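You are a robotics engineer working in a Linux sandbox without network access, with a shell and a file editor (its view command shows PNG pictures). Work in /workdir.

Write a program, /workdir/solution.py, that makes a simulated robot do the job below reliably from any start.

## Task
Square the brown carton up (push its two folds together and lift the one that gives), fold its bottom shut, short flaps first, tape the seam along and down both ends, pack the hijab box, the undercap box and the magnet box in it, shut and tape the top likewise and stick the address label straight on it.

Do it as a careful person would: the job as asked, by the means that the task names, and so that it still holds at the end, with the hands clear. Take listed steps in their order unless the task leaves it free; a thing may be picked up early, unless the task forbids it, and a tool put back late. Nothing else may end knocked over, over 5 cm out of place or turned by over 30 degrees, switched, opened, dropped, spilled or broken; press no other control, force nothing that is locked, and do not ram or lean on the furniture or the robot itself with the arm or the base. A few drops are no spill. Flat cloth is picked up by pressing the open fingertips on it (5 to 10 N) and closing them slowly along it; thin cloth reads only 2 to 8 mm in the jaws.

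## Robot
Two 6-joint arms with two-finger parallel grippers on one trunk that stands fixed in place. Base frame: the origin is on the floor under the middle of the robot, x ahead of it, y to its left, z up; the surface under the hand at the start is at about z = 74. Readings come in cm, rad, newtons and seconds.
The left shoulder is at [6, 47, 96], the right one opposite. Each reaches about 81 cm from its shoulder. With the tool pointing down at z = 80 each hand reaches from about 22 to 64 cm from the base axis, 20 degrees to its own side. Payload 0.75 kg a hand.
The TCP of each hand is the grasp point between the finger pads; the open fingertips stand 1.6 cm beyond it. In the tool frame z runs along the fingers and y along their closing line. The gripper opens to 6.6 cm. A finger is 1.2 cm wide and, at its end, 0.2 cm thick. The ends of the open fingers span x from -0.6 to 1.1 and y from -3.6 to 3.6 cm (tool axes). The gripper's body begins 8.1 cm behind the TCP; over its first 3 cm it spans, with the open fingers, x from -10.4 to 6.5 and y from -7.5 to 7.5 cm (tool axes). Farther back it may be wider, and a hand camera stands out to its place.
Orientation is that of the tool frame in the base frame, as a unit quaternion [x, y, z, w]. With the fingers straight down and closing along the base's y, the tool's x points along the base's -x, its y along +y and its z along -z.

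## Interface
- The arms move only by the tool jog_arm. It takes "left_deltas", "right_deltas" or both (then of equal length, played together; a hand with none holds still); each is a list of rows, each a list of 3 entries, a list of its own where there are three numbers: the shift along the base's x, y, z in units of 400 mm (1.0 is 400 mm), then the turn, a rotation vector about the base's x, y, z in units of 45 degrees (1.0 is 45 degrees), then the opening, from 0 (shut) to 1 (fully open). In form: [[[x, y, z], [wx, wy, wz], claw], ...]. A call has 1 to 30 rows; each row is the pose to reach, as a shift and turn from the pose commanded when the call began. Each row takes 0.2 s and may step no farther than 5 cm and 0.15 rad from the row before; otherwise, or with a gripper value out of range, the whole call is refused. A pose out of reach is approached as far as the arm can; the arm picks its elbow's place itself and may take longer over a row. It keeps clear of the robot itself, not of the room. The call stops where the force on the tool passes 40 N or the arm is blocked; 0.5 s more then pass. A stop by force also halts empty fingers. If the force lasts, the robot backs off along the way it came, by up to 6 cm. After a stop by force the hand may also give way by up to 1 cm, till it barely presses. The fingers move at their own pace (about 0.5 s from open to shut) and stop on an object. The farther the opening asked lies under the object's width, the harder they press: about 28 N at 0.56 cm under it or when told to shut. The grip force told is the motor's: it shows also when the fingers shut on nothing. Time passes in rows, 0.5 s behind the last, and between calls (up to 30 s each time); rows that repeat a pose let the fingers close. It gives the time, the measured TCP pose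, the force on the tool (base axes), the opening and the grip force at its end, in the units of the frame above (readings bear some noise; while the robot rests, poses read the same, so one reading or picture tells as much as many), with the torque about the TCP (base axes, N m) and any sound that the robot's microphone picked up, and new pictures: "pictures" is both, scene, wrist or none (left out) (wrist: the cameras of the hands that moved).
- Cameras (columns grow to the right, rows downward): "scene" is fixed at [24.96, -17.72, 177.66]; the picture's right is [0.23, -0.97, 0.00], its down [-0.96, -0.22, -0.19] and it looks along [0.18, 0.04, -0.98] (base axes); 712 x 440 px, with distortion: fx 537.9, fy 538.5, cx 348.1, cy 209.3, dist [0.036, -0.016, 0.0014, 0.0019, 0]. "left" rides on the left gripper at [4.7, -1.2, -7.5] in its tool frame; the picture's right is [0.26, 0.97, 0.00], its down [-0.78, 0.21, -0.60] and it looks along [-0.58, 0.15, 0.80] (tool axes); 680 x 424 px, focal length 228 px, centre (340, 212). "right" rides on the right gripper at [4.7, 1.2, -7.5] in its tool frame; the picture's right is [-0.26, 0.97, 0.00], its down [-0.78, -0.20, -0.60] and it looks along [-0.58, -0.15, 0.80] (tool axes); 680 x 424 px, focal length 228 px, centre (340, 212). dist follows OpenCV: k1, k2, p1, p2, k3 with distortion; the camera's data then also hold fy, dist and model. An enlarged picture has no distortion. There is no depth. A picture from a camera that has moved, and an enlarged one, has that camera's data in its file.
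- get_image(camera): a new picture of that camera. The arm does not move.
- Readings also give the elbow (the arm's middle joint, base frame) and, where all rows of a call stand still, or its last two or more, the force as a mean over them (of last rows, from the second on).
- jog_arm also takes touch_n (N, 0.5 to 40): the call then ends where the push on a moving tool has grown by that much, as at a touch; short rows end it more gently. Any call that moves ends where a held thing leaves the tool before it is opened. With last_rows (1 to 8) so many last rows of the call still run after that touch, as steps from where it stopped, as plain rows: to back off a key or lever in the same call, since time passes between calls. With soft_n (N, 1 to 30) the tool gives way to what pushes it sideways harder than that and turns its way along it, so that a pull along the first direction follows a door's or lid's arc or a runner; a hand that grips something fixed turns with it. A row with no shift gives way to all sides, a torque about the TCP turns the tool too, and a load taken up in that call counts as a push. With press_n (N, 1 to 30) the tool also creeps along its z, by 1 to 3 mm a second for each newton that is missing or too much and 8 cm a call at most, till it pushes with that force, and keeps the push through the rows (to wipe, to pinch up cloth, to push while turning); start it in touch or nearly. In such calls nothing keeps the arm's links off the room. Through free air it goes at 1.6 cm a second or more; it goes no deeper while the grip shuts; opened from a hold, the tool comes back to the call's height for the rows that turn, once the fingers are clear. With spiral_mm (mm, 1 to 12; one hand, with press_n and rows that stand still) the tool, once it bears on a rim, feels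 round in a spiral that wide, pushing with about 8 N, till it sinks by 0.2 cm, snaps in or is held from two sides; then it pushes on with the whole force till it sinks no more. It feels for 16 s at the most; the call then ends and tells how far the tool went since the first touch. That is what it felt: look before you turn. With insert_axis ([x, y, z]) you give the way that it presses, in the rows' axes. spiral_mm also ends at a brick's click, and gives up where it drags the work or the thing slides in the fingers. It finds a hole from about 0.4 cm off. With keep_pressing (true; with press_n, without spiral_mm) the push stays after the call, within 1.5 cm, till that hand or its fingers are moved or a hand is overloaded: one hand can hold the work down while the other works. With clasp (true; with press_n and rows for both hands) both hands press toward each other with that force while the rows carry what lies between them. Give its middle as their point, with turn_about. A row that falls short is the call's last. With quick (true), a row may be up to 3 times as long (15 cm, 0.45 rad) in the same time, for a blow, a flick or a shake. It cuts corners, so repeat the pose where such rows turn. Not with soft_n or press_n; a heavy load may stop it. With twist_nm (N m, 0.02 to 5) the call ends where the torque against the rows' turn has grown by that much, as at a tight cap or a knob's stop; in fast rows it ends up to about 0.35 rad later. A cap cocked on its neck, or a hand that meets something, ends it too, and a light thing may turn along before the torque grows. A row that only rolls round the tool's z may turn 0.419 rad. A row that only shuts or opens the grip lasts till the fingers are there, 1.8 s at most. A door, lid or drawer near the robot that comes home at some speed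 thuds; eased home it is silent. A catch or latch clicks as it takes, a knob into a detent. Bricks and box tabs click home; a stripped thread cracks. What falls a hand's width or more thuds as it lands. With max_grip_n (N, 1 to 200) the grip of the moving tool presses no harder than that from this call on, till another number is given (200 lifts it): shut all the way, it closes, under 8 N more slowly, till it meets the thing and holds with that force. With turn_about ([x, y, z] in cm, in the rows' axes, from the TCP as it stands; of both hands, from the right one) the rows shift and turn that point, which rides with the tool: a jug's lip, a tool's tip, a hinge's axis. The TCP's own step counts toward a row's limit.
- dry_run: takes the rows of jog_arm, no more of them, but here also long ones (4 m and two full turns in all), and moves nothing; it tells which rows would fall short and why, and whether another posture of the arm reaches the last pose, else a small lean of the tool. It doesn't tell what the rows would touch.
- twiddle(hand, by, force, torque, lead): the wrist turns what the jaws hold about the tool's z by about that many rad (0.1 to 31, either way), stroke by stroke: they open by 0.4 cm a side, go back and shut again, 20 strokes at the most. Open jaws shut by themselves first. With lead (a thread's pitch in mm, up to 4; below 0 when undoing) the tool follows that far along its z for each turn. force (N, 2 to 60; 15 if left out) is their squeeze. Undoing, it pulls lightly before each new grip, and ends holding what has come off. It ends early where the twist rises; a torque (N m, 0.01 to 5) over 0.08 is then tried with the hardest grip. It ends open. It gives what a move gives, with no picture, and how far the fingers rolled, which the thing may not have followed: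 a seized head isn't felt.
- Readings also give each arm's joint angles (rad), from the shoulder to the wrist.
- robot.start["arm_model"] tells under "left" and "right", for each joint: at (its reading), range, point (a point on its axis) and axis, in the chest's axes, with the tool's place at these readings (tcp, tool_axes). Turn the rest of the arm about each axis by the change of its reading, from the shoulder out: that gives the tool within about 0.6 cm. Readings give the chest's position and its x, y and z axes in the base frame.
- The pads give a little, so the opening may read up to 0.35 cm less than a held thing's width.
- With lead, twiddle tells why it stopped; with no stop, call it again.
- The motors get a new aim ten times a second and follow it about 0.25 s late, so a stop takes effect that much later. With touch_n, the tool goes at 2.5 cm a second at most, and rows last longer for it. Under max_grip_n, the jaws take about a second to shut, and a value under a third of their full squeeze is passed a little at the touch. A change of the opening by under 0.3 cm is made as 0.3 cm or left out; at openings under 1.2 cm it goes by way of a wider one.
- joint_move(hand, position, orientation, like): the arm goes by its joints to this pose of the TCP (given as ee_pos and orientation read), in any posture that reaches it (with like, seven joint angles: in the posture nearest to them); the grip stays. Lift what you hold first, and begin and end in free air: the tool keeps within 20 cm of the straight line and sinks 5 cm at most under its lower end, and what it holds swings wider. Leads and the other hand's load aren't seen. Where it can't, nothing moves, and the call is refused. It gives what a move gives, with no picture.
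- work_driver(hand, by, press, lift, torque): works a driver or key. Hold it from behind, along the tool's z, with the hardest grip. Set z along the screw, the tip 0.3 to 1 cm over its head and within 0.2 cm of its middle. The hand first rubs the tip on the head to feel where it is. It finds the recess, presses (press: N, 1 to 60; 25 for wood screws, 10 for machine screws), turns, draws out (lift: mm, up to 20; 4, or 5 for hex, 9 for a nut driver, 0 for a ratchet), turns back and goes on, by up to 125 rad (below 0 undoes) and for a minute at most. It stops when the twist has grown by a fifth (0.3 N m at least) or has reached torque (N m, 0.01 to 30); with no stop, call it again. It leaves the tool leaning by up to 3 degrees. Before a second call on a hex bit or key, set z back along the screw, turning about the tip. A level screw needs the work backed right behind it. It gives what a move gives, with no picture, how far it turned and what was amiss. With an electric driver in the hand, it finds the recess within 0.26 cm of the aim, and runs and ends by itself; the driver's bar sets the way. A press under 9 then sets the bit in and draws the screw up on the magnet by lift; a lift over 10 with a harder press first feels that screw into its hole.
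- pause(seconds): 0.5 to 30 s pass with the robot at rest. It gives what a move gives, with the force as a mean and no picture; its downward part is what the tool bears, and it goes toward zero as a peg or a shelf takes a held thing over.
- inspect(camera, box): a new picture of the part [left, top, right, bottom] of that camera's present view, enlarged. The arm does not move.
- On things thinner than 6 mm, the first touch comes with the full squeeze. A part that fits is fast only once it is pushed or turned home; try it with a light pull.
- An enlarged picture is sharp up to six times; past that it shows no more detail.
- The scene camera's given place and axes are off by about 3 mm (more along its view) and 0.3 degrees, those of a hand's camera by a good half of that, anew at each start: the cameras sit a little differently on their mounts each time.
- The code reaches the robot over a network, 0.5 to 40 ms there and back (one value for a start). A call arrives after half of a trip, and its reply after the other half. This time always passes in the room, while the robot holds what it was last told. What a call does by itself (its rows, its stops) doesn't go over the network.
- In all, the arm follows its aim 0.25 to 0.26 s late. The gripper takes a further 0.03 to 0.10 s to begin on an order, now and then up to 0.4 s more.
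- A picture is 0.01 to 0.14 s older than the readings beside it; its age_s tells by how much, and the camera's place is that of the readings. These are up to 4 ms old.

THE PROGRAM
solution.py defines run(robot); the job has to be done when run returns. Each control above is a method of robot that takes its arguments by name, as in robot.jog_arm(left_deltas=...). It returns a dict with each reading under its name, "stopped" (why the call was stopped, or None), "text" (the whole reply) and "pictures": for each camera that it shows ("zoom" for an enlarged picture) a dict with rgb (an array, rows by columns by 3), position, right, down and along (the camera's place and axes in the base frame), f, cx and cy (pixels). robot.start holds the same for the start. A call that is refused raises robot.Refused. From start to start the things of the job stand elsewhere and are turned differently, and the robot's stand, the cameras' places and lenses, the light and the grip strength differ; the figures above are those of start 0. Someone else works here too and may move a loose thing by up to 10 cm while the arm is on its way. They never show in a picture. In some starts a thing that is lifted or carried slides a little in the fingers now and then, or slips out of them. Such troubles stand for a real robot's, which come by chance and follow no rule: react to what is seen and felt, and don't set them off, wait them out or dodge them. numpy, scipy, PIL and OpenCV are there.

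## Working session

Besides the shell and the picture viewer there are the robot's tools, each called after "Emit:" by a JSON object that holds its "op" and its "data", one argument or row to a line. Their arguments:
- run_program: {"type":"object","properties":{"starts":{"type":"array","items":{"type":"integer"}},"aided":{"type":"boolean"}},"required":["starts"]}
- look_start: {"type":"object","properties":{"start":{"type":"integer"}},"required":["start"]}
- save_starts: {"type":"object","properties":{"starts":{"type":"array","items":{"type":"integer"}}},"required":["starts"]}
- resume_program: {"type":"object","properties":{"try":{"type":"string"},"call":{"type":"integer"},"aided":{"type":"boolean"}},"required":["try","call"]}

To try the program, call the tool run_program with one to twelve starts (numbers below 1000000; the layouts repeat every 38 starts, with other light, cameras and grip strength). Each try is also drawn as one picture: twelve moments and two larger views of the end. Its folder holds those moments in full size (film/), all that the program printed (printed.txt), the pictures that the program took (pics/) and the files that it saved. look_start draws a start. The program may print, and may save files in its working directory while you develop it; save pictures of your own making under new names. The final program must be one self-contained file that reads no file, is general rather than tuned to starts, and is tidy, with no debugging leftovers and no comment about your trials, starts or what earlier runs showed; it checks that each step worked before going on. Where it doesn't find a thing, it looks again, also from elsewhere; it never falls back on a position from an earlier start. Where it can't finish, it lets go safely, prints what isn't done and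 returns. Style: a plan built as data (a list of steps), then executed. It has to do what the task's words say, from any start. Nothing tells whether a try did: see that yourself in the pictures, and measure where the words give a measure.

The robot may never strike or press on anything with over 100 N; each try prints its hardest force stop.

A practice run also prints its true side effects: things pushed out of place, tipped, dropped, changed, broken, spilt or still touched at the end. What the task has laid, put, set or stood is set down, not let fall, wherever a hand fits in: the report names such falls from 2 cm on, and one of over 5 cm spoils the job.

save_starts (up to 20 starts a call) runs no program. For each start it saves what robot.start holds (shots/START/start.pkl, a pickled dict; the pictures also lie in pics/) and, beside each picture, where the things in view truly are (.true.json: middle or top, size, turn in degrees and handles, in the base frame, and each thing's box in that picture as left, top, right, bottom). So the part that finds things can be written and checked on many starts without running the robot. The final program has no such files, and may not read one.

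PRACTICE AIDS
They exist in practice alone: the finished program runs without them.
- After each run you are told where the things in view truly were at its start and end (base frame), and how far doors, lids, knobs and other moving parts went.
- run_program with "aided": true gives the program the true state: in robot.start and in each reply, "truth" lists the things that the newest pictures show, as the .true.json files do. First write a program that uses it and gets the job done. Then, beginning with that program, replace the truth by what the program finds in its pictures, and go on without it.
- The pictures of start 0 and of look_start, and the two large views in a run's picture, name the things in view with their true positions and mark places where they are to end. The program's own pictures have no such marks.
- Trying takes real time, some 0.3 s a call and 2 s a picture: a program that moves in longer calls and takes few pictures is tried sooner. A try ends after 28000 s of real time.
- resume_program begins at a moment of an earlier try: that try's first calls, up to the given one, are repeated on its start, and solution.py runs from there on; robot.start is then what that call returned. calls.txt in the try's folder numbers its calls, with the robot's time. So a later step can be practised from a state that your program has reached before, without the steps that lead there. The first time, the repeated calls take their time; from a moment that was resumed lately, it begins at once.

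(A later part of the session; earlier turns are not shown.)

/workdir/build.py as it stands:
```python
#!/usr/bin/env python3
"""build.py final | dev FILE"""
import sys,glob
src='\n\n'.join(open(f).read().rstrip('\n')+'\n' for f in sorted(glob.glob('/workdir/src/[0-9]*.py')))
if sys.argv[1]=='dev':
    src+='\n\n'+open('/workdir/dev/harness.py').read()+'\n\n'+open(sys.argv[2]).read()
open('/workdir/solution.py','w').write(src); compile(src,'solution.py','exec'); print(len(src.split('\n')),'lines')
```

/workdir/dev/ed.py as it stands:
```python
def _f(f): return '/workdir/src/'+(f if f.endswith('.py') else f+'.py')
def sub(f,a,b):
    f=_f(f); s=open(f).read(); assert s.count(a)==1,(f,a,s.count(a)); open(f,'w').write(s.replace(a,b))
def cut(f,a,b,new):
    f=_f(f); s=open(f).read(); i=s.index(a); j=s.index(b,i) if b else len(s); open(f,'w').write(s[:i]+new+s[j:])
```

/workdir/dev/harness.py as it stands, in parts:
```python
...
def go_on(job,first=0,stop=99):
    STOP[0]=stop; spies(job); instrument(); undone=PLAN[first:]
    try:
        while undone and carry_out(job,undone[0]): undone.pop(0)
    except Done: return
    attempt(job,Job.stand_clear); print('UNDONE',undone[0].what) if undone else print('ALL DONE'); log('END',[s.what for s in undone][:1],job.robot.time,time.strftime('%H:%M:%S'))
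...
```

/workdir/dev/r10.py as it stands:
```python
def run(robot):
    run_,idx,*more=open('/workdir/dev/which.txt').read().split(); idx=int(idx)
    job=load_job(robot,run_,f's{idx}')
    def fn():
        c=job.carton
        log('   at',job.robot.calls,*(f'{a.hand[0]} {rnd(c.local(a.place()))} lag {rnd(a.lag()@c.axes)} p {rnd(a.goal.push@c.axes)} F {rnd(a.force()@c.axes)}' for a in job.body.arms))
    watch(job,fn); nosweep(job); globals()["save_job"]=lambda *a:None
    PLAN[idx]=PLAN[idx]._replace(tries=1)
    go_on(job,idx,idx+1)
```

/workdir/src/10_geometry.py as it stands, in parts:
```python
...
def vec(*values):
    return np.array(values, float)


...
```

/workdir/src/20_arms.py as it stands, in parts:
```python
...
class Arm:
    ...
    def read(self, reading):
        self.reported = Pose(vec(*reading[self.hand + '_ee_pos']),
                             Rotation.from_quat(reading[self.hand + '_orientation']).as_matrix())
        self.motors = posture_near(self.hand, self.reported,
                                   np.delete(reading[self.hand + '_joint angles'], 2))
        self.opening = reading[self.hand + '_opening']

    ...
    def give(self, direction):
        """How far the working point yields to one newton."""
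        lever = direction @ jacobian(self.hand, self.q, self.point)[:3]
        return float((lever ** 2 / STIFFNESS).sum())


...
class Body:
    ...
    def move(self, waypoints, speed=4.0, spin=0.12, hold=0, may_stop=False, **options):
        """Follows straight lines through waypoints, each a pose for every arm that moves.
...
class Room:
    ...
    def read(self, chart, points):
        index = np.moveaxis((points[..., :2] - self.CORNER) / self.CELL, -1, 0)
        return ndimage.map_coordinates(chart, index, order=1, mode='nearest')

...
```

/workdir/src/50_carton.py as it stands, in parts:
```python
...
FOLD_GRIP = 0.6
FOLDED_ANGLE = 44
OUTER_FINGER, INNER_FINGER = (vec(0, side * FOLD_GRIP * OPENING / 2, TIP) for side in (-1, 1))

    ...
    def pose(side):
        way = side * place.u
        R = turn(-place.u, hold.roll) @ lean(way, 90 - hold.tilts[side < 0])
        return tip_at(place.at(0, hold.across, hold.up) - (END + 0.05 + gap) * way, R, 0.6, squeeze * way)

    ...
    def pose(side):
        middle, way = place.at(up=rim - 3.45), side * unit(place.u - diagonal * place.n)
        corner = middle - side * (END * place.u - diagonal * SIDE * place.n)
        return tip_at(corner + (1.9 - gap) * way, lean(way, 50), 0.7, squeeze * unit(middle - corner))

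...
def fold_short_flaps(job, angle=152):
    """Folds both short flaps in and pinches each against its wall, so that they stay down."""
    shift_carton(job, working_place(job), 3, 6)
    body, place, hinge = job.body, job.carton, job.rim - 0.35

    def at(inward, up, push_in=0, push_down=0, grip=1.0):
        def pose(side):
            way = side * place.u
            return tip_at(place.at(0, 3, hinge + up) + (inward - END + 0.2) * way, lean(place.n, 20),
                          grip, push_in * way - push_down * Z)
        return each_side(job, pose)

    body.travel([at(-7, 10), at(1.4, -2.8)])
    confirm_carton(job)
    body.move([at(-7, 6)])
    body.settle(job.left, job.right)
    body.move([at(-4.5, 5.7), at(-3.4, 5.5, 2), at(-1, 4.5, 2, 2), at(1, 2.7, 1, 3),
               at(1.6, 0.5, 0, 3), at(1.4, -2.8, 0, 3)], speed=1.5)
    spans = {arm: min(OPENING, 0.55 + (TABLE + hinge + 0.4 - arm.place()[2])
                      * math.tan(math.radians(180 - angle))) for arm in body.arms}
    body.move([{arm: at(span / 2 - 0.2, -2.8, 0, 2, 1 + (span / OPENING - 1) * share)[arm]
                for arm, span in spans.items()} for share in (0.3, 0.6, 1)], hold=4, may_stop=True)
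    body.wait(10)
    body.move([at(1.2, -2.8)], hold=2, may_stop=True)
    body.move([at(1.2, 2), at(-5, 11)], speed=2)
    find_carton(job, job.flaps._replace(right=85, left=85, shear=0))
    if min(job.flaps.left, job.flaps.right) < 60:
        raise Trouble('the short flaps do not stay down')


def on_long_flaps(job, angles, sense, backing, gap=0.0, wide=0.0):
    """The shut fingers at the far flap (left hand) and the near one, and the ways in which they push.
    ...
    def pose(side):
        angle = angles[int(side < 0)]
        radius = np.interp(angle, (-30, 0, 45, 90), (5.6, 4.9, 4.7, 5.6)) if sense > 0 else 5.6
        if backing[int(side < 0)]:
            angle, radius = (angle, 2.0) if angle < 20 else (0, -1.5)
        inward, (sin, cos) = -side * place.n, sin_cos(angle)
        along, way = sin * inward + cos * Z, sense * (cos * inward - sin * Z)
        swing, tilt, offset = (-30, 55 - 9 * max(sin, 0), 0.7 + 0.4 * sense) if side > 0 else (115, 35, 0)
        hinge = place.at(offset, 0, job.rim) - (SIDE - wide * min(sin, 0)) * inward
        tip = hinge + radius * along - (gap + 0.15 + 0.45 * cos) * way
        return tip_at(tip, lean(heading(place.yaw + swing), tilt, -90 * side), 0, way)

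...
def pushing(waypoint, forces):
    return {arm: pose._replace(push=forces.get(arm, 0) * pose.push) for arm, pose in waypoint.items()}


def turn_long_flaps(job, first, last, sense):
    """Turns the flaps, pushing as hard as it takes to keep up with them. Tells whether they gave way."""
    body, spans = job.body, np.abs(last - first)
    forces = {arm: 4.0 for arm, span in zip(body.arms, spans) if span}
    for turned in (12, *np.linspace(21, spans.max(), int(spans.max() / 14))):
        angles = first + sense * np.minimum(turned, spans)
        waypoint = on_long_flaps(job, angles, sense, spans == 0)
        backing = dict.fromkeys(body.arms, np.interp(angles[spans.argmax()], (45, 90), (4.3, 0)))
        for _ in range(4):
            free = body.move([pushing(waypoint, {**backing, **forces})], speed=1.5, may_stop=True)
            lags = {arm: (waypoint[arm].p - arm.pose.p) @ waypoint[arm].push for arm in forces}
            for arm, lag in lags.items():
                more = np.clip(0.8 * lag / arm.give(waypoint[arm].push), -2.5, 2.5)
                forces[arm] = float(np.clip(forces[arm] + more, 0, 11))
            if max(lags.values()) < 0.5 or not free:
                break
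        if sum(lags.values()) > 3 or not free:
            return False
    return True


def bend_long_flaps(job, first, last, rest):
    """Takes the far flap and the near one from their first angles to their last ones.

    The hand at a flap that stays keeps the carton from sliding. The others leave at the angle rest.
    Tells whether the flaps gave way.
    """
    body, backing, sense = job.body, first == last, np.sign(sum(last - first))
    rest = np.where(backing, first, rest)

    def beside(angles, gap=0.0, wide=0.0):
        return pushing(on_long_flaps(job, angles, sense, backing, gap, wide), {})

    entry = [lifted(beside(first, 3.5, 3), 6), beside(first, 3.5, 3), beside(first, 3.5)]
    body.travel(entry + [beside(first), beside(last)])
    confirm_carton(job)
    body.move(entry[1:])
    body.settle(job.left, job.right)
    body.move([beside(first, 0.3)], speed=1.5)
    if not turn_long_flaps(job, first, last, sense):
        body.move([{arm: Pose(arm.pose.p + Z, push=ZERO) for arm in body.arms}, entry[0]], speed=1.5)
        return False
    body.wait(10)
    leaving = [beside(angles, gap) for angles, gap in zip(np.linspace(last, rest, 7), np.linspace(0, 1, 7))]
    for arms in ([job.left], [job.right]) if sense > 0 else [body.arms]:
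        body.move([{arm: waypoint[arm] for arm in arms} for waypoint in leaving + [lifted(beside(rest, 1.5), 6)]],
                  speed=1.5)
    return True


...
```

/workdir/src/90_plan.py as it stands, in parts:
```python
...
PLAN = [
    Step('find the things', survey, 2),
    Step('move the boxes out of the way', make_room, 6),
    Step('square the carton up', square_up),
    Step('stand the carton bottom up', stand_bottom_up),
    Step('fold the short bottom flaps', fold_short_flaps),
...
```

Emit:
{"op": "resume_program", "data": {
  "try": "163_start37",
  "call": 257,
  "aided": true
}}

```text
start 37: the program ran to its end; ended at 567 s after 38 calls; force stops 0; side effects: none; picture: runs/167_start37/film.png
truly, at the start (base frame, cm): brown carton middle [43.5, -29.9, 74.2], turned -102.0 degrees; hijab box middle [40.3, -1.4, 75.9], turned 91.0 degrees; brown carton inside top [39.2, -29.0, 81.8], turned -102.0 degrees; undercap box middle [32.6, 12.5, 75.7], turned -27.0 degrees; magnet box middle [52.2, 20.3, 75.3], turned -4.0 degrees; address label middle [54.3, 2.0, 81.5], turned -71.0 degrees; rung bracket middle [32.5, 25.5, 76.1], turned -94.0 degrees; rung bracket middle [38.3, 25.5, 76.1], turned -90.0 degrees; label feeder middle [56.8, 2.8, 77.7], turned -71.0 degrees; rung bracket middle [44.1, 25.5, 76.1], turned -86.0 degrees; brown carton left bottom flap middle [36.0, -24.7, 74.8], turned to 0.0 degrees (shut 90.0, open 0.0); rung bracket middle [49.9, 25.5, 76.1], turned -94.0 degrees; brown carton front bottom flap middle [34.9, -28.1, 74.2], turned to 0.0 degrees (shut 90.0, open 0.0); brown carton left wall middle [44.3, -26.5, 74.8], turned to 2.0 degrees (shut 90.0, open 0.0); rung middle [46.5, 30.7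, 75.9], turned 0.0 degrees; brown carton back bottom flap middle [31.7, -42.8, 75.1], turned to 0.0 degrees (shut 90.0, open 0.0)
truly, at the end (base frame, cm): brown carton middle [34.5, -8.0, 86.6], turned -54.0 degrees; hijab box middle [43.9, 19.1, 75.9], turned -150.0 degrees; brown carton inside top [40.7, -3.5, 91.1], turned -54.0 degrees; undercap box middle [57.2, 16.9, 75.7], turned 104.0 degrees; magnet box middle [50.3, 13.1, 75.3], turned -60.0 degrees; address label middle [54.4, 2.0, 81.5], turned -71.0 degrees; rung bracket middle [32.5, 25.5, 76.1], turned -94.0 degrees; rung bracket middle [38.3, 25.5, 76.1], turned -90.0 degrees; rung middle [46.5, 35.5, 75.9], turned 0.0 degrees; rung middle [46.5, 40.3, 75.9], turned 0.0 degrees; rung middle [46.5, 30.7, 75.9], turned 0.0 degrees; rung bracket middle [44.1, 25.5, 76.1], turned -86.0 degrees; rung rest middle [46.5, 35.5, 75.0], turned -90.0 degrees; brown carton left wall middle [34.0, 5.8, 86.6], turned to 92.4 degrees (shut 90.0, open 0.0); brown carton left bottom flap middle [36.4, 2.8, 91.4], turned to 89.3 degrees (shut 90.0, open 0.0); rung bracket middle [49.9, 25.5, 76.1], turned -94.0 degrees
truly, parts that move: brown carton left bottom flap turns from 90 (shut) to 0 (open) degrees: 0 at the start, 0 to 149.2 on the way, 89.3 at the end; brown carton front bottom flap turns from 90 (shut) to 0 (open) degrees: 0 at the start, -1.5 to 17.4 on the way, 4.9 at the end; brown carton left wall turns from 90 (shut) to 0 (open) degrees: 2 at the start, 2 to 135.1 on the way, 92.4 at the end; brown carton back bottom flap turns from 90 (shut) to 0 (open) degrees: 0 at the start, -1.5 to 90.3 on the way, 52.9 at the end; brown carton back wall turns from 90 (shut) to 0 (open) degrees: 178 at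 the start, 45 to 178 on the way, 87.6 at the end; brown carton back top flap turns from 90 (shut) to 0 (open) degrees: 0 at the start, -2.6 to 7.3 on the way, 0.8 at the end; brown carton front top flap turns from 90 (shut) to 0 (open) degrees: 0 at the start, -1.2 to 1 on the way, -1.2 at the end; brown carton left top flap turns from 90 (shut) to 0 (open) degrees: 0 at the start, 0 to 5.8 on the way, 0.6 at the end
Trying to fold the long bottom flaps: the long flaps do not fold down.
UNDONE fold the long bottom flaps
```

```bash
cd /workdir; ./lg 167 190; cat src/70_parking.py
```

```text
/workdir/runs/167_start37
>> 5 fold the long bottom flaps call 257 t=492
   stand ([37.1 -6.9 -51.7] (0 85 0 84 0)) TRUE [36.6 -7.3 -53] {fbf: -1 rbf: 90 rw: 92} (86.6 90)
   confirm [0 0.4 0] -1 0.6 0.6
   at 261 l [1.2 11.7 22.6] lag [-0.1 0.1 -0] p [0 0 0] F [1.1 -0.3 -1.1] r [-0.2 -12 19.8] lag [0.2 0.2 -0.2] p [0 0 0] F [-4 8.1 -13.2]
   at 262 l [1 11.8 22.3] lag [0.1 0 0.2] p [0 0 0] F [0.5 -0.3 -1.3] r [-0.1 -11.9 19.5] lag [0.1 0.1 0.1] p [0 0 0] F [-4.1 8.1 -13.2]
   at 263 l [1 8.9 22] lag [0.1 -0.3 0.5] p [0 0 0] F [-2.7 0.3 1.4] r [0.3 -8.7 19.5] lag [-0.3 0.1 0.1] p [0 0 0] F [-1.9 5.2 -8.6]
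   at 264 l [0.8 7.8 21.9] lag [0.3 -0.5 0.6] p [-0 -3.9 -0.8] F [-4.6 4.9 4.3] r [0.4 -8.1 19.7] lag [-0.4 -0.2 -0] p [0 4.3 0] F [-2.6 4.3 -10.4]
   at 265 l [0.8 7.5 22] lag [0.3 -1 0.3] p [-0 -4.1 -1.6] F [-5.3 5.8 5.7] r [0.4 -8 19.7] lag [-0.4 -0.3 -0] p [0 4.3 0] F [-1.7 1.2 -6.2]
   at 266 l [0.9 7.3 22.2] lag [0.2 -0.8 0.1] p [-0 -5 -1.9] F [-6.1 6.5 6.3] r [0.4 -8 19.7] lag [-0.4 -0.3 -0] p [0 4.3 0] F [-1.7 1.2 -6.2]
   at 267 l [0.9 7 22.3] lag [0.2 -0.5 0] p [-0 -5.8 -2.2] F [-6.3 6.9 6.1] r [0.4 -8 19.7] lag [-0.4 -0.3 -0] p [0 4.3 0] F [-1.6 1.2 -6.1]
   at 268 l [0.8 5.7 21.6] lag [0.3 -0.3 0.2] p [-0 -5.5 -3.8] F [-6.3 6.5 7.9] r [0.4 -8 19.7] lag [-0.4 -0.3 -0] p [0 4.3 0] F [-1.6 1.2 -6.1]
   at 269 l [0.8 4.8 20.7] lag [0.3 -0.4 0.4] p [-0 -4.6 -5.2] F [-6.5 5.7 8] r [0.4 -8 19.7] lag [-0.4 -0.3 -0] p [0 4 0] F [-1.6 1.5 -6]
   at 270 l [0.8 4.1 19.8] lag [0.3 -0.7 0.5] p [-0 -3.2 -6.1] F [-7 4.7 8.6] r [0.3 -8 19.7] lag [-0.3 -0.3 -0] p [0 2.6 0] F [-1.7 3 -6.3]
   at 271 l [0.7 3.6 18.4] lag [0.4 -1 0.8] p [-0 -1.6 -6.5] F [-2.6 2.8 4.6] r [0.3 -8.1 19.6] lag [-0.3 -0.2 0] p [0 1.3 0] F [-0.7 0.8 -1.9]
   at 272 l [0.8 3.4 17.5] lag [0.3 -1.3 0.3] p [0 -0 -5.3] F [-3.5 1.8 3.1] r [0.3 -8.2 19.6] lag [-0.3 -0.1 0.1] p [0 0 0] F [0.7 -2.6 3.3]
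   at 274 l [1 8.3 28] lag [0.1 -0.3 0.9] p [0 0 0] F [1.6 -0 -1.7] r [0.3 -8.1 19.6] lag [-0.3 -0.2 0.1] p [0 0 0] F [1.3 -4.6 6.9]
   at 275 l [1.1 8.3 28.1] lag [0 -0.3 0.8] p [0 0 0] F [0.7 0 -1.1] r [0.5 -9.6 25.7] lag [-0.5 -0.2 -0] p [0 0 0] F [-0 1 -3.4]
   stand ([37 -6.7 -51.1] (np.float64(0) 90 np.float64(50) 90 0)) TRUE [36.5 -7.1 -52] {fbf: 2 rbf: 90 rw: 92 bbf: 53} (86.6 90)
   confirm [0.6 0.3 0] -1 0.61 0.61
   at 280 l [1.2 11.7 16.3] lag [-0.1 0.1 -0.1] p [0 0 0] F [0 -0.6 -1.7] r [-0.1 -11.8 22.5] lag [0.1 -0 0.1] p [0 0 0] F [-0.3 0.4 -1.6]
   at 281 l [0.9 11.7 16] lag [0.2 0.1 0.2] p [0 0 0] F [-0.4 -0.6 -0.8] r [-0.1 -11.7 22.4] lag [0.1 -0.1 0.1] p [0 0 0] F [-0.4 0.2 -1.5]
   at 282 l [0.8 8.8 15.8] lag [0.3 -0.2 0.4] p [0 0 0] F [2.7 -0.5 -2.8] r [0.1 -8.8 22.2] lag [-0.1 0.2 0.4] p [0 0 0] F [-0.6 1.6 -2.1]
   at 283 l [0.9 8.3 15.9] lag [0.2 -0 0.2] p [0 -4.3 0] F [0.3 3.9 -0.3] r [0.1 -7.5 22.3] lag [-0.1 0.2 0.2] p [-0 3.9 -0.8] F [-1.6 0.5 -4.5]
   at 284 l [0.9 8.7 15.9] lag [0.2 -0.4 0.2] p [0 -4.3 0] F [-1.3 4.5 1.2] r [0 -6.8 22.2] lag [-0 0.2 0.2] p [-0 5 -1.9] F [-1.6 -0.8 -2]
   at 285 l [0.9 9.8 15.9] lag [0.2 -1.5 0.2] p [0 -4.3 0] F [-4.7 6.2 3.7] r [-0 -5.8 21.4] lag [0 0.4 0.5] p [-0 5.7 -4] F [-3.2 3 -8.9]
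   at 286 l [0.9 10.8 15.9] lag [0.2 -2.5 0.2] p [0 -4 0] F [-6.6 7.2 6.1] r [-0.1 -5.2 20.3] lag [0.1 0.8 0.9] p [-0 4.9 -5.5] F [-5 8.4 -16.3]
   at 287 l [0.9 11.7 16] lag [0.2 -3.4 0.2] p [0 -2.6 0] F [-6.1 7.1 6.3] r [-0.6 -4.4 19.4] lag [0.6 1 0.9] p [0 2.6 -5] F [-4 3.9 -10.6]
   at 288 l [0.8 12.8 15.9] lag [0.3 -4.5 0.2] p [0 -1.3 0] F [-6.8 7.1 5.3] r [-0.7 -3.8 18.4] lag [0.7 1.2 0.8] p [-0 0.8 -3.2] F [-3 1.4 -10.4]
   at 289 l [0.9 13.6 16] lag [0.2 -5.3 0.2] p [0 0 0] F [-6.2 6.7 5.4] r [-1 -3.2 17.4] lag [1 1.1 0.4] p [-0 0 -0.8] F [-3.1 0.5 -7.3]
   at 291 l [1.1 10.2 21.4] lag [0 -0.4 0.7] p [0 0 0] F [-0.2 -0 -0.7] r [-0.1 -2.7 17.4] lag [0.1 0.6 0.4] p [-0 0 -0.8] F [-1.3 1.9 -4.6]
   at 292 l [1.1 10.2 21.6] lag [-0 -0.4 0.5] p [0 0 0] F [-1.7 0 -0.1] r [0.1 -8.2 28.5] lag [-0.1 0.2 0.3] p [0 0 0] F [-2 5.5 -6.7]
   stand ([40.9 -3.3 -54.4] (6 90 np.float64(50) 90 0)) TRUE [40.6 -3.6 -54] {fbf: 5 rbf: 90 rw: 92} (86.6 90)
XX call 294 Trouble(the long flaps do not fold down) fold_long_flaps:1925
END [fold the long bottom flaps] 566.9
# --------------------------------------------------------------------------------------------
# Making room: the boxes wait where they are out of the way and can be taken to be packed
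# --------------------------------------------------------------------------------------------

# How far the fingers are tilted along the box, and how far along it they hold it.
Grasp = namedtuple('Grasp', 'tilt along')
SPREAD = 34


def take(count, things):
    return list(itertools.islice(things, count))


def on_box(box, grasp, place=Place(0, 0, 0)):
    return Pose(place.at(grasp.along, 0, box.size[2] - 0.6), lean(place.u, grasp.tilt), 1)


def packing_grasp(box):
    """The grasp that keeps the hand's camera inside the wall when the box lies across the carton."""
    return Grasp(22, min(3.0, box.size[0] / 2 - 3.2))


def descent_points(pose):
    return np.vstack([outer_points(moved(pose, up * Z)) for up in (0, 5)])


def can_reach(job, pose, without, spare=0.4, hand='left'):
    """Whether a hand can come down to a pose."""
    if slack(hand, pose) < 3.5:
        return False
    points = descent_points(pose)
    return (job.room.clearance(points, without) > spare and points[:, 2].min() > TABLE + 0.2
            and best_posture(hand, [moved(pose, 6 * Z), pose])[1] > -0.03)


def possible_grasps(job, box, place, without):
    """The grasps that take a box from a place, each with the way round that it goes with."""
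    far = box.size[0] / 2 - 2.2
    for spare, tilt, along, way in itertools.product((1.0, 0.4), (0, 15, -15, 28, -28, 40), (0, -far, far),
                                                     place.both_ways()):
        if can_reach(job, on_box(box, Grasp(tilt, along), way), without, spare):
            yield Grasp(tilt, along), way


def footprint(box, step=1.4):
    length, width, _ = box.size
    return grid((-length / 2, length / 2), (-width / 2, width / 2), 1, step).reshape(-1, 3)


# Where the fingertip begins, its shift, how hard it presses down, and where that brings the box.
Nudge = namedtuple('Nudge', 'tip shift press end')


def nudges(box, start):
    """The ways for a fingertip to move a box: by pushing against a side, or by bearing on its top."""
    length, width, height = box.size
    spread = (length ** 2 + width ** 2) / 12
    for distance, side in itertools.product((2, 4, 7, 10), (0, 90, 180, 270)):
        way, half = heading(start.yaw + side), (width if side % 180 else length) / 2
        for offset in length * vec(-0.35, -0.15, 0, 0.15, 0.35) if side % 180 and distance < 5 else (0,):
            share = distance / (spread + offset ** 2)
            x, y, _ = start.at() + spread * share * way
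            yield Nudge(start.at(up=1.2) + offset * np.cross(Z, way) - (half + 1.8) * way, (distance + 1.3) * way,
                        0, Place(x, y, start.yaw - math.degrees(offset * share)))
    for distance, way in itertools.product((4, 7, 10, 13), map(heading, range(0, 360, 20))):
        x, y, _ = start.at() + distance * way
        # Borne on too near its leading edge, the box would tip over it.
        lead = (vec(length, width) / 2 - 0.9 * height) * (way @ start.axes)[:2]
        yield Nudge(start.at(*lead, height), distance * way, 6, Place(x, y, start.yaw))


def nudging_plan(job, box):
    """An arm, its pose and a nudge that bring a box within the left hand's grasp, or nearer to it."""
    def ease(place):
        return (len(take(6, possible_grasps(job, box, place, [box.name])))
                + min(10, max(slack('left', on_box(box, Grasp(28, 0), way)) for way in place.both_ways())))

    start, options = job.boxes[box], []
    for nudge in nudges(box, start):
        swept = np.vstack([start.toward(nudge.end, share).world(footprint(box)) for share in (0.3, 0.6, 1)])
        if job.room.clearance(swept, [box.name]) > 0.6 and job.room.elbow_room(swept).min() > 0.5:
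            options.append((ease(nudge.end) - norm(nudge.shift) / 6 - nudge.press / 2, nudge))
    least = ease(start) - 3
    for _, nudge in sorted((option for option in options if option[0] > least), key=lambda option: -option[0]):
        tilts, touched = ((12, 24, 35), [box.name]) if nudge.press else ((15, 30, 45, 58), [])
        for tilt, arm, swing, roll in itertools.product(tilts, job.body.arms, (0, 25, -25, 50, -50), (0, 90, -90)):
            pose = tip_at(nudge.tip, lean(heading(bearing(nudge.tip - SHOULDER[arm.hand]) + swing), tilt, roll), 0)
            if (can_reach(job, pose, touched, hand=arm.hand)
                    and can_reach(job, moved(pose, nudge.shift), [box.name], hand=arm.hand)):
                return arm, pose, nudge
    return None


def open_carton(place):
    return Block(place, 2 * END, 2 * (SIDE + FLAP * sin_cos(SPREAD)[0]), UPRIGHT + FLAP)


def needed_points(job):
    """The low points that the carton and the hands take up until the boxes are packed."""
    points = [standing_points(job, job.standing)]
    if job.rim != UPRIGHT:
        points.append(flipping_points(job, job.flipping))
    if job.rim is None:
        slide = [job.carton.toward(job.squaring, share) for share in np.linspace(0, 1, 6)]
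        points += [squaring_points(job, job.squaring)] + [flat_points(place) for place in slide]
    points = np.vstack(points)
    return points[points[:, 2] < TABLE + 4.8]


class Spots:
    """The places where a box could wait if it were the only one: its own first, then the roomiest.

    margin is the room to keep where a touch would do no harm: to the carton and the other boxes.
    """

    def __init__(self, job, box, margin):
        room, needed, self.margin = job.room, spatial.cKDTree(needed_points(job)[:, :2]), margin
        hold = on_box(box, packing_grasp(box))
        self.body, self.hand = Place(0, 0, 0).world(footprint(box)), descent_points(hold)
        self.places = np.array(job.boxes[box].both_ways() + list(itertools.product(
            np.arange(26.5, 58), np.arange(6, 42), range(0, 360, 15))))
        self.spare = np.full(len(self.places), 1.0)
        self._need(4.0, [hold.p - WRIST_TO_TCP * hold.R[:, 2]],
                   lambda wrists: ARM_LENGTH - np.linalg.norm(wrists - SHOULDER['left'], axis=-1))
        self._need(0.5, self.body, room.elbow_room)
        self._need(0.7, self.body, partial(room.distances, without=MOVABLE))
        self._need(margin, self.hand, partial(block_distance, open_carton(job.standing)))
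        self._need(0.5, self.hand, partial(room.distances, without=MOVABLE))
        self._need(0.6 + 0.6 * margin, Place(0, 0, 0).world(footprint(box, 0.7)),
                   lambda points: needed.query(points[..., :2], distance_upper_bound=3)[0])
        own = (self.places[:, :2] == job.boxes[box][:2]).all(axis=1)
        away = np.linalg.norm(self.places[:, :2] - job.standing[:2], axis=1)
        self.places = self.places[np.argsort(-(9 * own + self.spare + away / 100))]

    def _world(self, points):
        (x, y, z), (middle_x, middle_y, yaw) = np.transpose(points), self.places.T[..., None]
        sin, cos = np.sin(np.radians(yaw)), np.cos(np.radians(yaw))
        return np.stack(np.broadcast_arrays(middle_x + x * cos - y * sin, middle_y + x * sin + y * cos, z),
                        axis=-1)

    def _need(self, least, points, distance):
        spare = np.minimum(self.spare, distance(self._world(points)).min(axis=1) - least)
        self.places, self.spare = self.places[spare > 0], spare[spare > 0]

    def clear_of(self, beside, under_hand):
        """Those that keep the box clear of some blocks, and the hand that takes it of others."""
        good = np.ones(len(self.places), bool)
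        for blocks, points, least in ((beside, self.body, 0.7 + self.margin / 2), (under_hand, self.hand, 0.7)):
            for block in blocks:
                good &= block_distance(block, self._world(points)).min(axis=1) > least
        return [Place(*place) for place in self.places[good]]


def parking_plan(job, spots, settled):
    """Moves that bring all boxes to spots where none blocks the hand's way to another, or None.

    settled holds the pose from which each box that already has its spot will be taken.
    """
    for box in [box for box in spots if box not in settled]:
        start, tried, order = job.boxes[box], [], BOXES.index(box)
        grasps = take(6, possible_grasps(job, box, start, [box.name]))
        hands = np.vstack([descent_points(settled[other]) for other in BOXES[:order] if other in settled]
                          + [ZERO])
        for goal in spots[box].clear_of(
                [job.room.blocks[other.name] for other in job.boxes if other != box],
                [job.room.blocks[other.name] for other in BOXES[order:] if other in settled]):
            stays, hold = goal.near(start, 0.01, 0.01), on_box(box, packing_grasp(box), goal)
            if len(tried) == 16 or not (stays or grasps):
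                break
            if (any(goal.near(place, 2.5, 25) for place in tried)
                    or block_distance(Block(goal, *box.size), hands).min() < 0.7
                    or best_posture('left', [moved(hold, 6 * Z), hold])[1] < 0.05):
                continue
            moves = ((box, grasp, way, end) for grasp, way in grasps for end in goal.both_ways()
                     if can_reach(job, on_box(box, grasp, end), [box.name]))
            moves = [] if stays else take(1, moves)
            if stays or moves:
                tried.append(goal)
                note_box(job, box, goal)
                rest = parking_plan(job, spots, {**settled, box: hold})
                note_box(job, box, start)
                if rest is not None:
                    return moves + rest
    return [] if len(settled) == len(spots) else None
```

```bash
cd /workdir; grep -n "fold_short_flaps" src_bak*/50_carton.py | cut -c1-140; for d in runs/15[3-9]_* runs/163_*; do echo -n "$(basename $d) "; grep -A1 -E "^>> (5|15) " $d/log.txt | grep TRUE | sed -E "s/.*TRUE \[[^]]*\] //; s/'//g" | cut -c1-70 | tr '\n' ' '; grep -c "long flaps do not fold" $d/log.txt; done
```

```text
src_bak1/50_carton.py:291:def fold_short_flaps(job, angle=152):
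src_bak10/50_carton.py:417:def fold_short_flaps(job, angle=152):
src_bak10/50_carton.py:513:        fold_short_flaps(job)
src_bak11/50_carton.py:441:def fold_short_flaps(job, angle=152):
src_bak11/50_carton.py:542:        fold_short_flaps(job)
src_bak12/50_carton.py:441:def fold_short_flaps(job, angle=152):
src_bak12/50_carton.py:563:        fold_short_flaps(job)
src_bak2/50_carton.py:322:def fold_short_flaps(job, angle=152):
src_bak3/50_carton.py:335:def fold_short_flaps(job, angle=152):
src_bak4/50_carton.py:335:def fold_short_flaps(job, angle=152):
src_bak5/50_carton.py:369:def fold_short_flaps(job, angle=152):
src_bak6/50_carton.py:374:def fold_short_flaps(job, angle=152):
src_bak6/50_carton.py:469:        fold_short_flaps(job)
src_bak7/50_carton.py:381:def fold_short_flaps(job, angle=152):
src_bak7/50_carton.py:476:        fold_short_flaps(job)
src_bak8/50_carton.py:391:def fold_short_flaps(job, angle=152):
src_bak8/50_carton.py:486:        fold_short_flaps(job)
src_bak9/50_carton.py:417:def fold_short_flaps(job, angle=152):
src_bak9/50_carton.py:513:        fold_short_flaps(job)
153_start11 {fbf: -1, rbf: 93, rw: 90, rtf: 0} (86.6, 90) 5.2s {btf: -40, rtf: 92, bw: 92, rw: 88} (79.2, 90) 1.9s 0
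153_start12 {fbf: -1, rbf: 89, rw: 88, lw: 88, lbf: 91, rtf: 0, ftf: 1, bbf: -1, l 0
153_start15 0
153_start16 {fbf: -1, rbf: 93, rw: 89} (86.6, 90) 5.4s 4
153_start17 {fbf: -1, rbf: 88, rw: 88} (86.6, 90) 5.8s {btf: -40, rtf: 91, bw: 92} (79.2, 90) 1.7s 0
153_start31 {fbf: -1, rbf: 93, rw: 89, ftf: 1, lbf: 92, bbf: -1, rtf: 0} (86.6, 90 {btf: -41, rtf: 92, bw: 92, rw: 88} (79.2, 90) 1.7s 0
153_start37 0
153_start5 {fbf: -1, rbf: 99, rw: 87, ftf: 1, rtf: 0, lbf: 99} (86.6, 90) 7.4s 0
154_start16 {fbf: -1, rbf: 93, rw: 89} (86.6, 90) 2.5s 1
155_start15 0
159_start12 0
159_start15 0
159_start16 0
159_start18 {fbf: -1, rbf: 93, rw: 90, rtf: 0, ftf: 1, lw: 90} (86.6, 90) 4.2s {btf: -40, rtf: 91, bw: 92, rw: 88} (79.3, 90) 6.0s 0
159_start19 {fbf: -1, rbf: 91, rw: 91} (86.6, 90) 5.6s {btf: -36, rtf: 88, bw: 92, rw: 88} (79.2, 90) 3.4s 0
159_start20 {fbf: -1, rbf: 93, rw: 91} (86.6, 90) 3.6s {btf: -39, rtf: 91, bw: 92} (79.2, 90) 2.2s 0
159_start37 0
159_start5 {fbf: 1, rbf: 99, rw: 87, rtf: 0, ftf: 1, lw: 87} (86.6, 90) 3.0s 1
163_start12 0
163_start16 {fbf: -1, rbf: 93, rw: 88} (86.6, 90) 11.2s 0
163_start21 {fbf: -1, rbf: 90, rw: 89} (86.6, 90) 12.5s {btf: -38, rtf: 91, bw: 92} (79.3, 90) 6.0s 0
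163_start22 {fbf: -1, rbf: 95, rw: 89, rtf: 0} (86.6, 90) 10.8s {btf: -43, rtf: 94, bw: 92, rw: 88} (79.2, 90) 7.5s 0
163_start23 {fbf: -1, rbf: 92, rw: 89} (86.6, 90) 12.2s {btf: -39, rtf: 91, bw: 92} (79.3, 90) 5.6s 2
163_start24 0
163_start25 {fbf: -1, rbf: 93, rw: 90, rtf: 0} (86.6, 90) 9.5s 4
163_start37 {fbf: -1, rbf: 90, rw: 92} (86.6, 90) 7.0s 4
```

```bash
cd /workdir; python - <<'E'
s=open('dev/r10.py').read()
s=s.replace("    PLAN[idx]=PLAN[idx]._replace(tries=1)\n    go_on(job,idx,idx+1)","    end=int(more[0]) if more else idx+1\n    for i in range(idx,end): PLAN[i]=PLAN[i]._replace(tries=1)\n    go_on(job,idx,end)")
open('dev/r10.py','w').write(s)
E
sed -i 's/def fold_short_flaps(job, angle=152)/def fold_short_flaps(job, angle=164)/' src/50_carton.py; python build.py dev dev/r10.py; echo 163_start37 4 6 > dev/which.txt; grep -n "^>> [45] " runs/163_start37/log.txt
```

```text
3108 lines
38:>> 4 fold the short bottom flaps call 225 t=382 12:55:08
47:>> 5 fold the long bottom flaps call 257 t=492 12:57:49
```

Emit:
{"op": "resume_program", "data": {
  "try": "163_start37",
  "call": 225,
  "aided": true
}}

```text
start 37: the program ran to its end; ended at 541 s after 66 calls; force stops 0; side effects: none; picture: runs/168_start37/film.png
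truly, at the start (base frame, cm): brown carton middle [43.5, -29.9, 74.2], turned -102.0 degrees; hijab box middle [40.3, -1.4, 75.9], turned 91.0 degrees; brown carton inside top [39.2, -29.0, 81.8], turned -102.0 degrees; undercap box middle [32.6, 12.5, 75.7], turned -27.0 degrees; magnet box middle [52.2, 20.3, 75.3], turned -4.0 degrees; address label middle [54.3, 2.0, 81.5], turned -71.0 degrees; rung bracket middle [32.5, 25.5, 76.1], turned -94.0 degrees; rung bracket middle [38.3, 25.5, 76.1], turned -90.0 degrees; label feeder middle [56.8, 2.8, 77.7], turned -71.0 degrees; rung bracket middle [44.1, 25.5, 76.1], turned -86.0 degrees; brown carton left bottom flap middle [36.0, -24.7, 74.8], turned to 0.0 degrees (shut 90.0, open 0.0); rung bracket middle [49.9, 25.5, 76.1], turned -94.0 degrees; brown carton front bottom flap middle [34.9, -28.1, 74.2], turned to 0.0 degrees (shut 90.0, open 0.0); brown carton left wall middle [44.3, -26.5, 74.8], turned to 2.0 degrees (shut 90.0, open 0.0); rung middle [46.5, 30.7, 75.9], turned 0.0 degrees; brown carton back bottom flap middle [31.7, -42.8, 75.1], turned to 0.0 degrees (shut 90.0, open 0.0)
truly, at the end (base frame, cm): brown carton middle [34.8, -8.3, 86.6], turned -55.0 degrees; hijab box middle [43.9, 19.1, 75.9], turned -150.0 degrees; brown carton inside top [41.1, -3.9, 91.1], turned -55.0 degrees; undercap box middle [57.2, 16.9, 75.7], turned 104.0 degrees; magnet box middle [50.3, 13.1, 75.3], turned -60.0 degrees; address label middle [54.4, 2.0, 81.5], turned -71.0 degrees; rung bracket middle [32.5, 25.5, 76.1], turned -94.0 degrees; rung bracket middle [38.3, 25.5, 76.1], turned -90.0 degrees; rung middle [46.5, 35.5, 75.9], turned 0.0 degrees; rung middle [46.5, 40.3, 75.9], turned 0.0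 degrees; rung middle [46.5, 30.7, 75.9], turned 0.0 degrees; rung bracket middle [44.1, 25.5, 76.1], turned -86.0 degrees; rung rest middle [46.5, 35.5, 75.0], turned -90.0 degrees; brown carton left wall middle [34.5, 5.5, 86.6], turned to 92.4 degrees (shut 90.0, open 0.0); brown carton left bottom flap middle [36.8, 2.5, 90.9], turned to 95.9 degrees (shut 90.0, open 0.0); rung bracket middle [49.9, 25.5, 76.1], turned -94.0 degrees
truly, parts that move: brown carton left bottom flap turns from 90 (shut) to 0 (open) degrees: 0 at the start, 0 to 158.5 on the way, 95.9 at the end; brown carton front bottom flap turns from 90 (shut) to 0 (open) degrees: 0 at the start, -1.5 to 16 on the way, 3.8 at the end; brown carton left wall turns from 90 (shut) to 0 (open) degrees: 2 at the start, 2 to 135.1 on the way, 92.4 at the end; brown carton back bottom flap turns from 90 (shut) to 0 (open) degrees: 0 at the start, -1.5 to 90.5 on the way, 53.1 at the end; brown carton back wall turns from 90 (shut) to 0 (open) degrees: 178 at the start, 45 to 178 on the way, 87.6 at the end; brown carton back top flap turns from 90 (shut) to 0 (open) degrees: 0 at the start, -2.6 to 5.6 on the way, 1.3 at the end; brown carton front top flap turns from 90 (shut) to 0 (open) degrees: 0 at the start, -3.5 to 1.1 on the way, -1.6 at the end; brown carton left top flap turns from 90 (shut) to 0 (open) degrees: 0 at the start, 0 to 5.8 on the way, 0.6 at the end
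Trying to fold the long bottom flaps: the long flaps do not fold down.
UNDONE fold the long bottom flaps
```

```bash
cd /workdir; ./lg 168 170
```

```text
/workdir/runs/168_start37
>> 4 fold the short bottom flaps call 225 t=382
   stand ([36.7 -5.1 -44.4] (0 0 0 6 16)) TRUE [35 -3.9 -45] {fbf: 1 rw: 73} (86.6 90)
   confirm [0.1 -0.1 0] 3 0.52 0.53
   at 231 l [-13.3 0.2 14.5] lag [-0 -0.2 0] p [0 0 0] F [-3.1 0.9 -0.1] r [13.2 -0.2 14.4] lag [0.1 0.2 0.1] p [0 0 0] F [-0.1 -0.3 -0.3]
   at 232 l [-13.2 0.2 14.5] lag [-0.2 -0.2 0] p [0 0 0] F [3 -0.6 -1.2] r [13.3 -0.1 14.3] lag [0.1 0.1 0.2] p [0 0 0] F [-0.1 -0.6 -0.3]
   at 233 l [-11.4 -0.3 14.4] lag [0.1 0.3 0.1] p [0 0 0] F [-1.4 0.2 -0.9] r [11.7 0.1 14.3] lag [-0.3 -0.1 0.2] p [0 0 0] F [0.6 -0.1 -0.3]
   at 234 l [-11.3 -0.1 14.4] lag [-0 0.1 0.1] p [5 -0 0] F [-8.8 1.2 -0.9] r [11.7 0.1 14.4] lag [-0.4 -0.1 0.1] p [-5 0 0] F [5.6 -0.2 -0.5]
   squeeze 5 missing -0.7 F [-5.4 7 -0.9] [3.8 -4.1 -0.5] lag [-0 0.4] give 0.09 0.45
   at 235 l [-10.4 0.9 15.6] lag [-0 0.2 0.4] p [4.2 -0.6 0] F [0.5 -0.9 -1.2] r [12.5 -2 15.8] lag [-0.4 0 0.2] p [-4.2 0.6 0] F [5 -1.6 -0.2]
   at 236 l [-12.1 1 14.4] lag [-0.3 0.4 0.1] p [0 0 0] F [8.7 -3 -1.5] r [14.4 -2 14.7] lag [-0.3 -0.2 -0.2] p [0 0 0] F [0.5 -0 -0.7]
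   at 237 l [-14.6 1.2 30.1] lag [-0.3 0.5 0.4] p [0 0 0] F [-6.8 2 1.5] r [16.8 -2.5 30.3] lag [-0.2 -0 0.2] p [0 0 0] F [0.1 -1.2 0]
   stand ([37 -6 -50.2] (0 0 0 6 16)) TRUE [35.8 -5.2 -52] {rbf: 0 fbf: 1 rw: 78} (86.6 90)
   confirm [0.1 0.4 0] -2 0.51 0.51
   at 244 l [-18.3 3 23.3] lag [0.2 0 0] p [0 0 0] F [0.1 -0.3 -0] r [18 3 23.3] lag [0.1 0 -0] p [0 0 0] F [-0.7 -3 -0.3]
   at 245 l [-18.3 3 22.8] lag [0.2 0 0.5] p [0 0 0] F [0.7 -0.6 -0.4] r [18.2 3 22.8] lag [-0.1 0 0.5] p [0 0 0] F [-0 2.9 -6.4]
   at 246 l [-9.4 2.9 14.6] lag [-0.3 0.1 -0.1] p [0 0 -3] F [1 0 -1.2] r [10.1 2.8 14.5] lag [-0.4 0.2 -0] p [0 0 -3] F [0.2 0.6 -1.2]
   at 247 l [-10.3 2.8 14.2] lag [-0.3 0.2 0.3] p [0 0 -2] F [1.4 -0.3 -1.1] r [10.9 2.8 14.3] lag [-0.3 0.2 0.2] p [0 0 -2] F [0.1 1.8 -4.3]
   at 249 l [-9.5 2.8 14.8] lag [-0.4 0.2 -0.3] p [0 0 0] F [-0.2 -0.3 0.1] r [10.1 2.8 14.3] lag [-0.2 0.2 0.2] p [0 0 0] F [-0.2 3 -7.6]
   at 250 l [-15.2 3.1 28.2] lag [-0.9 -0.1 0.1] p [0 0 0] F [1.4 0.2 -2.5] r [16.5 2.9 28.1] lag [-0.4 0.1 0.2] p [0 0 0] F [0.2 0.9 -4.1]
   stand ([36.9 -6.4 -53.8] (0 90 0 85 0)) TRUE [36.5 -6.9 -55] {fbf: -1 rbf: 96 rw: 92} (86.6 90)
>> 5 fold the long bottom flaps call 252 t=463
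   stand ([36.9 -6.5 -53.7] (0 90 0 85 0)) TRUE [36.5 -6.9 -55] {fbf: -1 rbf: 96 rw: 92} (86.6 90)
   confirm [0.1 0.5 0] -1 0.61 0.61
   at 256 l [1.2 11.9 22.6] lag [-0.1 -0.1 -0] p [0 0 0] F [1.1 0.1 -1.3] r [-0.1 -11.8 19.8] lag [0.1 0 -0.1] p [0 0 0] F [0.1 -1.8 -1.8]
   at 257 l [1.2 11.8 22.6] lag [-0.1 -0 -0] p [0 0 0] F [3.4 0.2 -2.1] r [-0.2 -11.9 19.6] lag [0.2 0.1 0] p [0 0 0] F [-1.4 0.7 -4.7]
   at 258 l [1 8.6 22] lag [0.1 0 0.6] p [0 0 0] F [-0.4 0.2 0.1] r [0.4 -8.7 19.3] lag [-0.4 0.1 0.3] p [0 0 0] F [-1.7 4.8 -6.5]
   at 259 l [0.8 7.6 21.9] lag [0.3 -0.4 0.7] p [0 -3.9 -0.8] F [-4.2 4.9 3.7] r [0.4 -8.2 19.5] lag [-0.4 -0.1 0.2] p [-0 4.3 0] F [-0 -4 -1.5]
   at 260 l [0.7 7.5 21.6] lag [0.4 -1 0.7] p [0 -4 -1.5] F [-6.4 6.1 7.5] r [0.4 -8.2 19.5] lag [-0.4 -0.1 0.2] p [-0 4.3 0] F [0 -4.2 -1.3]
   at 261 l [0.7 7.4 21.6] lag [0.4 -0.8 0.7] p [0 -4.7 -1.8] F [-4.2 6.4 5.1] r [0.4 -8.2 19.5] lag [-0.4 -0.1 0.2] p [-0 4.3 0] F [0.1 -4.2 -1.2]
   at 262 l [0.8 7.2 22] lag [0.3 -0.7 0.4] p [0 -5.3 -2] F [-7.3 6.9 6.6] r [0.4 -8.2 19.5] lag [-0.4 -0.1 0.2] p [-0 4.3 0] F [0 -4.1 -1.3]
   at 263 l [0.7 6.4 21.6] lag [0.4 -1 0.3] p [-0 -5.2 -3.6] F [-8.9 7.5 10] r [0.4 -8.2 19.5] lag [-0.4 -0.1 0.2] p [-0 4.3 0] F [0.1 -4.3 -1.1]
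   at 264 l [0.7 4.9 21.5] lag [0.4 0.5 0.4] p [-0 -5.9 -4.1] F [-3.7 5.8 5.6] r [0.4 -8.2 19.5] lag [-0.4 -0.1 0.2] p [-0 4.3 0] F [0 -4.2 -1.2]
   at 265 l [0.7 4.2 20.8] lag [0.4 0.2 0.3] p [0 -4.2 -4.8] F [-5.1 4.7 7.1] r [0.3 -8.2 19.4] lag [-0.3 -0.1 0.2] p [-0 4 0] F [-0.2 -3.2 -2]
   at 266 l [0.7 3.6 19.9] lag [0.4 -0.2 0.4] p [0 -2.7 -5.1] F [-6.5 3.7 6.4] r [0.3 -8.1 19.5] lag [-0.3 -0.2 0.2] p [0 2.6 0] F [0.1 -3.1 1.3]
   at 267 l [0.7 3.2 18.7] lag [0.4 -0.6 0.4] p [-0 -1.2 -5.1] F [-4.1 2.6 5] r [0.3 -8.1 19.5] lag [-0.3 -0.2 0.2] p [0 1.3 0] F [0.1 -1.9 1.2]
   at 268 l [0.7 3 17.5] lag [0.4 -0.9 0.3] p [-0 -0 -4.6] F [-2.4 1.6 3] r [0.3 -8.2 19.4] lag [-0.3 -0.1 0.3] p [0 0 0] F [0.6 -1.9 1]
   at 270 l [0.9 7.9 28.1] lag [0.2 0.1 0.8] p [0 0 0] F [-1.1 0.1 0.1] r [0.3 -8.3 19.4] lag [-0.3 -0 0.3] p [0 0 0] F [0.5 -1.9 0.4]
   at 271 l [0.9 7.9 28.2] lag [0.2 0.1 0.6] p [0 0 0] F [-1.2 0.1 0.3] r [0.4 -9.8 25.2] lag [-0.4 -0 0.4] p [0 0 0] F [-1.3 3.3 -4.7]
   stand ([36.8 -6.4 -54] (np.float64(0) 90 np.float64(50) 90 0)) TRUE [36.3 -6.8 -54] {fbf: 2 rbf: 96 rw: 91 bbf: 53} (86.6 90)
   confirm [0.3 0.3 0] -1 0.61 0.58
   at 276 l [1.3 11.7 16.1] lag [-0.2 0.1 0.1] p [0 0 0] F [1.2 -0.2 -0.7] r [-0.1 -11.7 22.6] lag [0.1 -0.1 -0.1] p [0 0 0] F [-1.9 3.5 -5.2]
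   at 277 l [1.1 11.7 15.8] lag [0 0.1 0.3] p [0 0 0] F [1 -0.3 -0.9] r [-0.1 -11.8 22.5] lag [0.1 -0 0.1] p [0 0 0] F [-2.5 4.8 -6.9]
   at 278 l [1 8.7 15.7] lag [0.1 -0.1 0.4] p [0 0 0] F [-0.3 -0.1 -0.6] r [0.2 -8.8 22.3] lag [-0.2 0.2 0.3] p [0 0 0] F [-1.4 3.3 -5.2]
   at 279 l [0.9 8.3 16] lag [0.2 0 0.2] p [-0 -4.3 0] F [-2.2 4.2 1.9] r [0.3 -7.6 22.2] lag [-0.3 0.3 0.3] p [-0 3.9 -0.8] F [-2.8 3.5 -7.8]
   at 280 l [0.9 8.7 15.9] lag [0.2 -0.4 0.2] p [-0 -4.3 0] F [-4 4.8 2.9] r [0.4 -6.8 22] lag [-0.4 0.3 0.3] p [0 5.3 -2] F [-2.7 2.7 -8.3]
   at 281 l [0.8 9.8 15.9] lag [0.3 -1.5 0.3] p [-0 -4.3 0] F [-7 6.2 4.7] r [0.2 -5.8 21.4] lag [-0.2 0.4 0.4] p [0 6.1 -4.2] F [-4 4.3 -8.9]
   at 282 l [0.8 10.6 15.9] lag [0.3 -2.3 0.3] p [0 -4 0] F [-8.9 6.9 5.8] r [0.1 -5.3 20.2] lag [-0.1 0.9 0.9] p [-0 5.6 -6.3] F [-4.9 5.5 -11.7]
   at 283 l [0.8 11.7 15.9] lag [0.3 -3.4 0.2] p [0 -2.6 0] F [-7.9 6.9 6.1] r [-0.2 -4.7 19.1] lag [0.2 1.3 1.2] p [0 3.5 -6.8] F [-5.1 5.5 -14.1]
   at 284 l [0.8 12.5 16] lag [0.3 -4.2 0.2] p [0 -1.3 0] F [-6.7 6.7 6.3] r [-0.6 -4.3 18] lag [0.6 1.7 1.2] p [0 1.2 -5] F [-4.9 4.4 -12.3]
   at 285 l [0.7 13.2 16.1] lag [0.4 -4.9 0.1] p [0 0 0] F [-7.1 6.2 6.4] r [-0.7 -3.6 17.2] lag [0.7 1.5 0.6] p [-0 0 -2.7] F [-4 3.3 -12.5]
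   at 287 l [1 10.1 21.5] lag [0.1 -0.3 0.6] p [0 0 0] F [-0.5 0.1 -0.3] r [0.3 -2.8 17.2] lag [-0.3 0.7 0.6] p [-0 0 -2.7] F [-0 -0.9 0]
   at 288 l [1.1 10.1 21.7] lag [0 -0.3 0.4] p [0 0 0] F [-1 0.1 -0.1] r [0.2 -8.3 28.8] lag [-0.2 0.3 0.1] p [0 0 0] F [0.2 -1.1 -0.3]
   stand ([41.3 -3.6 -55.4] (6 90 np.float64(50) 90 0)) TRUE [41 -4 -55] {fbf: 4 rbf: 96 rw: 92} (86.6 90)
XX call 290 Trouble(the long flaps do not fold down) fold_long_flaps:1925
END [fold the long bottom flaps] 540.7
```

```bash
cd /workdir; cd dev; python - <<'E'
from ed import *
cut('50_carton','def turn_long_flaps(job','def bend_long_flaps',
'''def turn_long_flaps(job, first, last, sense):
    """Turns the flaps, pushing as hard as it takes to keep up with them. Tells whether they gave way."""
    body, spans = job.body, np.abs(last - first)
    forces = np.full(2, 4.0)
    for turned in (12, *np.linspace(21, spans.max(), int(spans.max() / 14))):
        angles = first + sense * np.minimum(turned, spans)
        waypoint = on_long_flaps(job, angles, sense, spans == 0)
        # The flatter a flap lies, the less backing its push needs.
        most = np.where(spans, 11, np.interp(angles[spans.argmax()], (35, 85), (9, 0)))
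        for _ in range(4):
            forces = np.clip(forces, 0, most)
            if not body.move([pushing(waypoint, forces)], speed=1.5, may_stop=True):
                return False
            lags = vec(*((pose.p - arm.pose.p) @ pose.push for arm, pose in waypoint.items()))
            forces += np.clip(0.8 * lags / [arm.give(pose.push) for arm, pose in waypoint.items()], -2.5, 2.5)
            if all((lags < 0.5) | (forces > most + 0.5)):
                break
        if lags.sum() > 3:
            return False
    return True


''')
sub('50_carton',"""    return {arm: pose._replace(push=forces.get(arm, 0) * pose.push) for arm, pose in waypoint.items()}""","""    return {arm: pose._replace(push=force * pose.push) for (arm, pose), force in zip(waypoint.items(), forces)}""")
sub('50_carton',"return pushing(on_long_flaps(job, angles, sense, backing, gap, wide), {})","return pushing(on_long_flaps(job, angles, sense, backing, gap, wide), (0, 0))")
sub('50_carton',"np.interp(angle, (-30, 0, 45, 90), (5.6, 4.9, 4.7, 5.6)) if sense > 0 else 5.6","np.interp(angle, (30, 55, 90), (5.6, 5.0, 5.6)) if sense > 0 else 5.6")
sub('50_carton',"def fold_short_flaps(job, angle=164):","def fold_short_flaps(job):")
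sub('50_carton',"math.tan(math.radians(180 - angle))) for arm","math.tan(math.radians(180 - OVERBENT_ANGLE))) for arm")
sub('50_carton',"FOLDED_ANGLE = 44\n","FOLDED_ANGLE, OVERBENT_ANGLE = 44, 155\n")
E
cd ..; grep -n "pushing(" src/*.py; python build.py dev dev/r10.py; echo 163_start37 5 > dev/which.txt
```

```text
src/50_carton.py:495:def pushing(waypoint, forces):
src/50_carton.py:510:            if not body.move([pushing(waypoint, forces)], speed=1.5, may_stop=True):
src/50_carton.py:531:        return pushing(on_long_flaps(job, angles, sense, backing, gap, wide), (0, 0))
3109 lines
```

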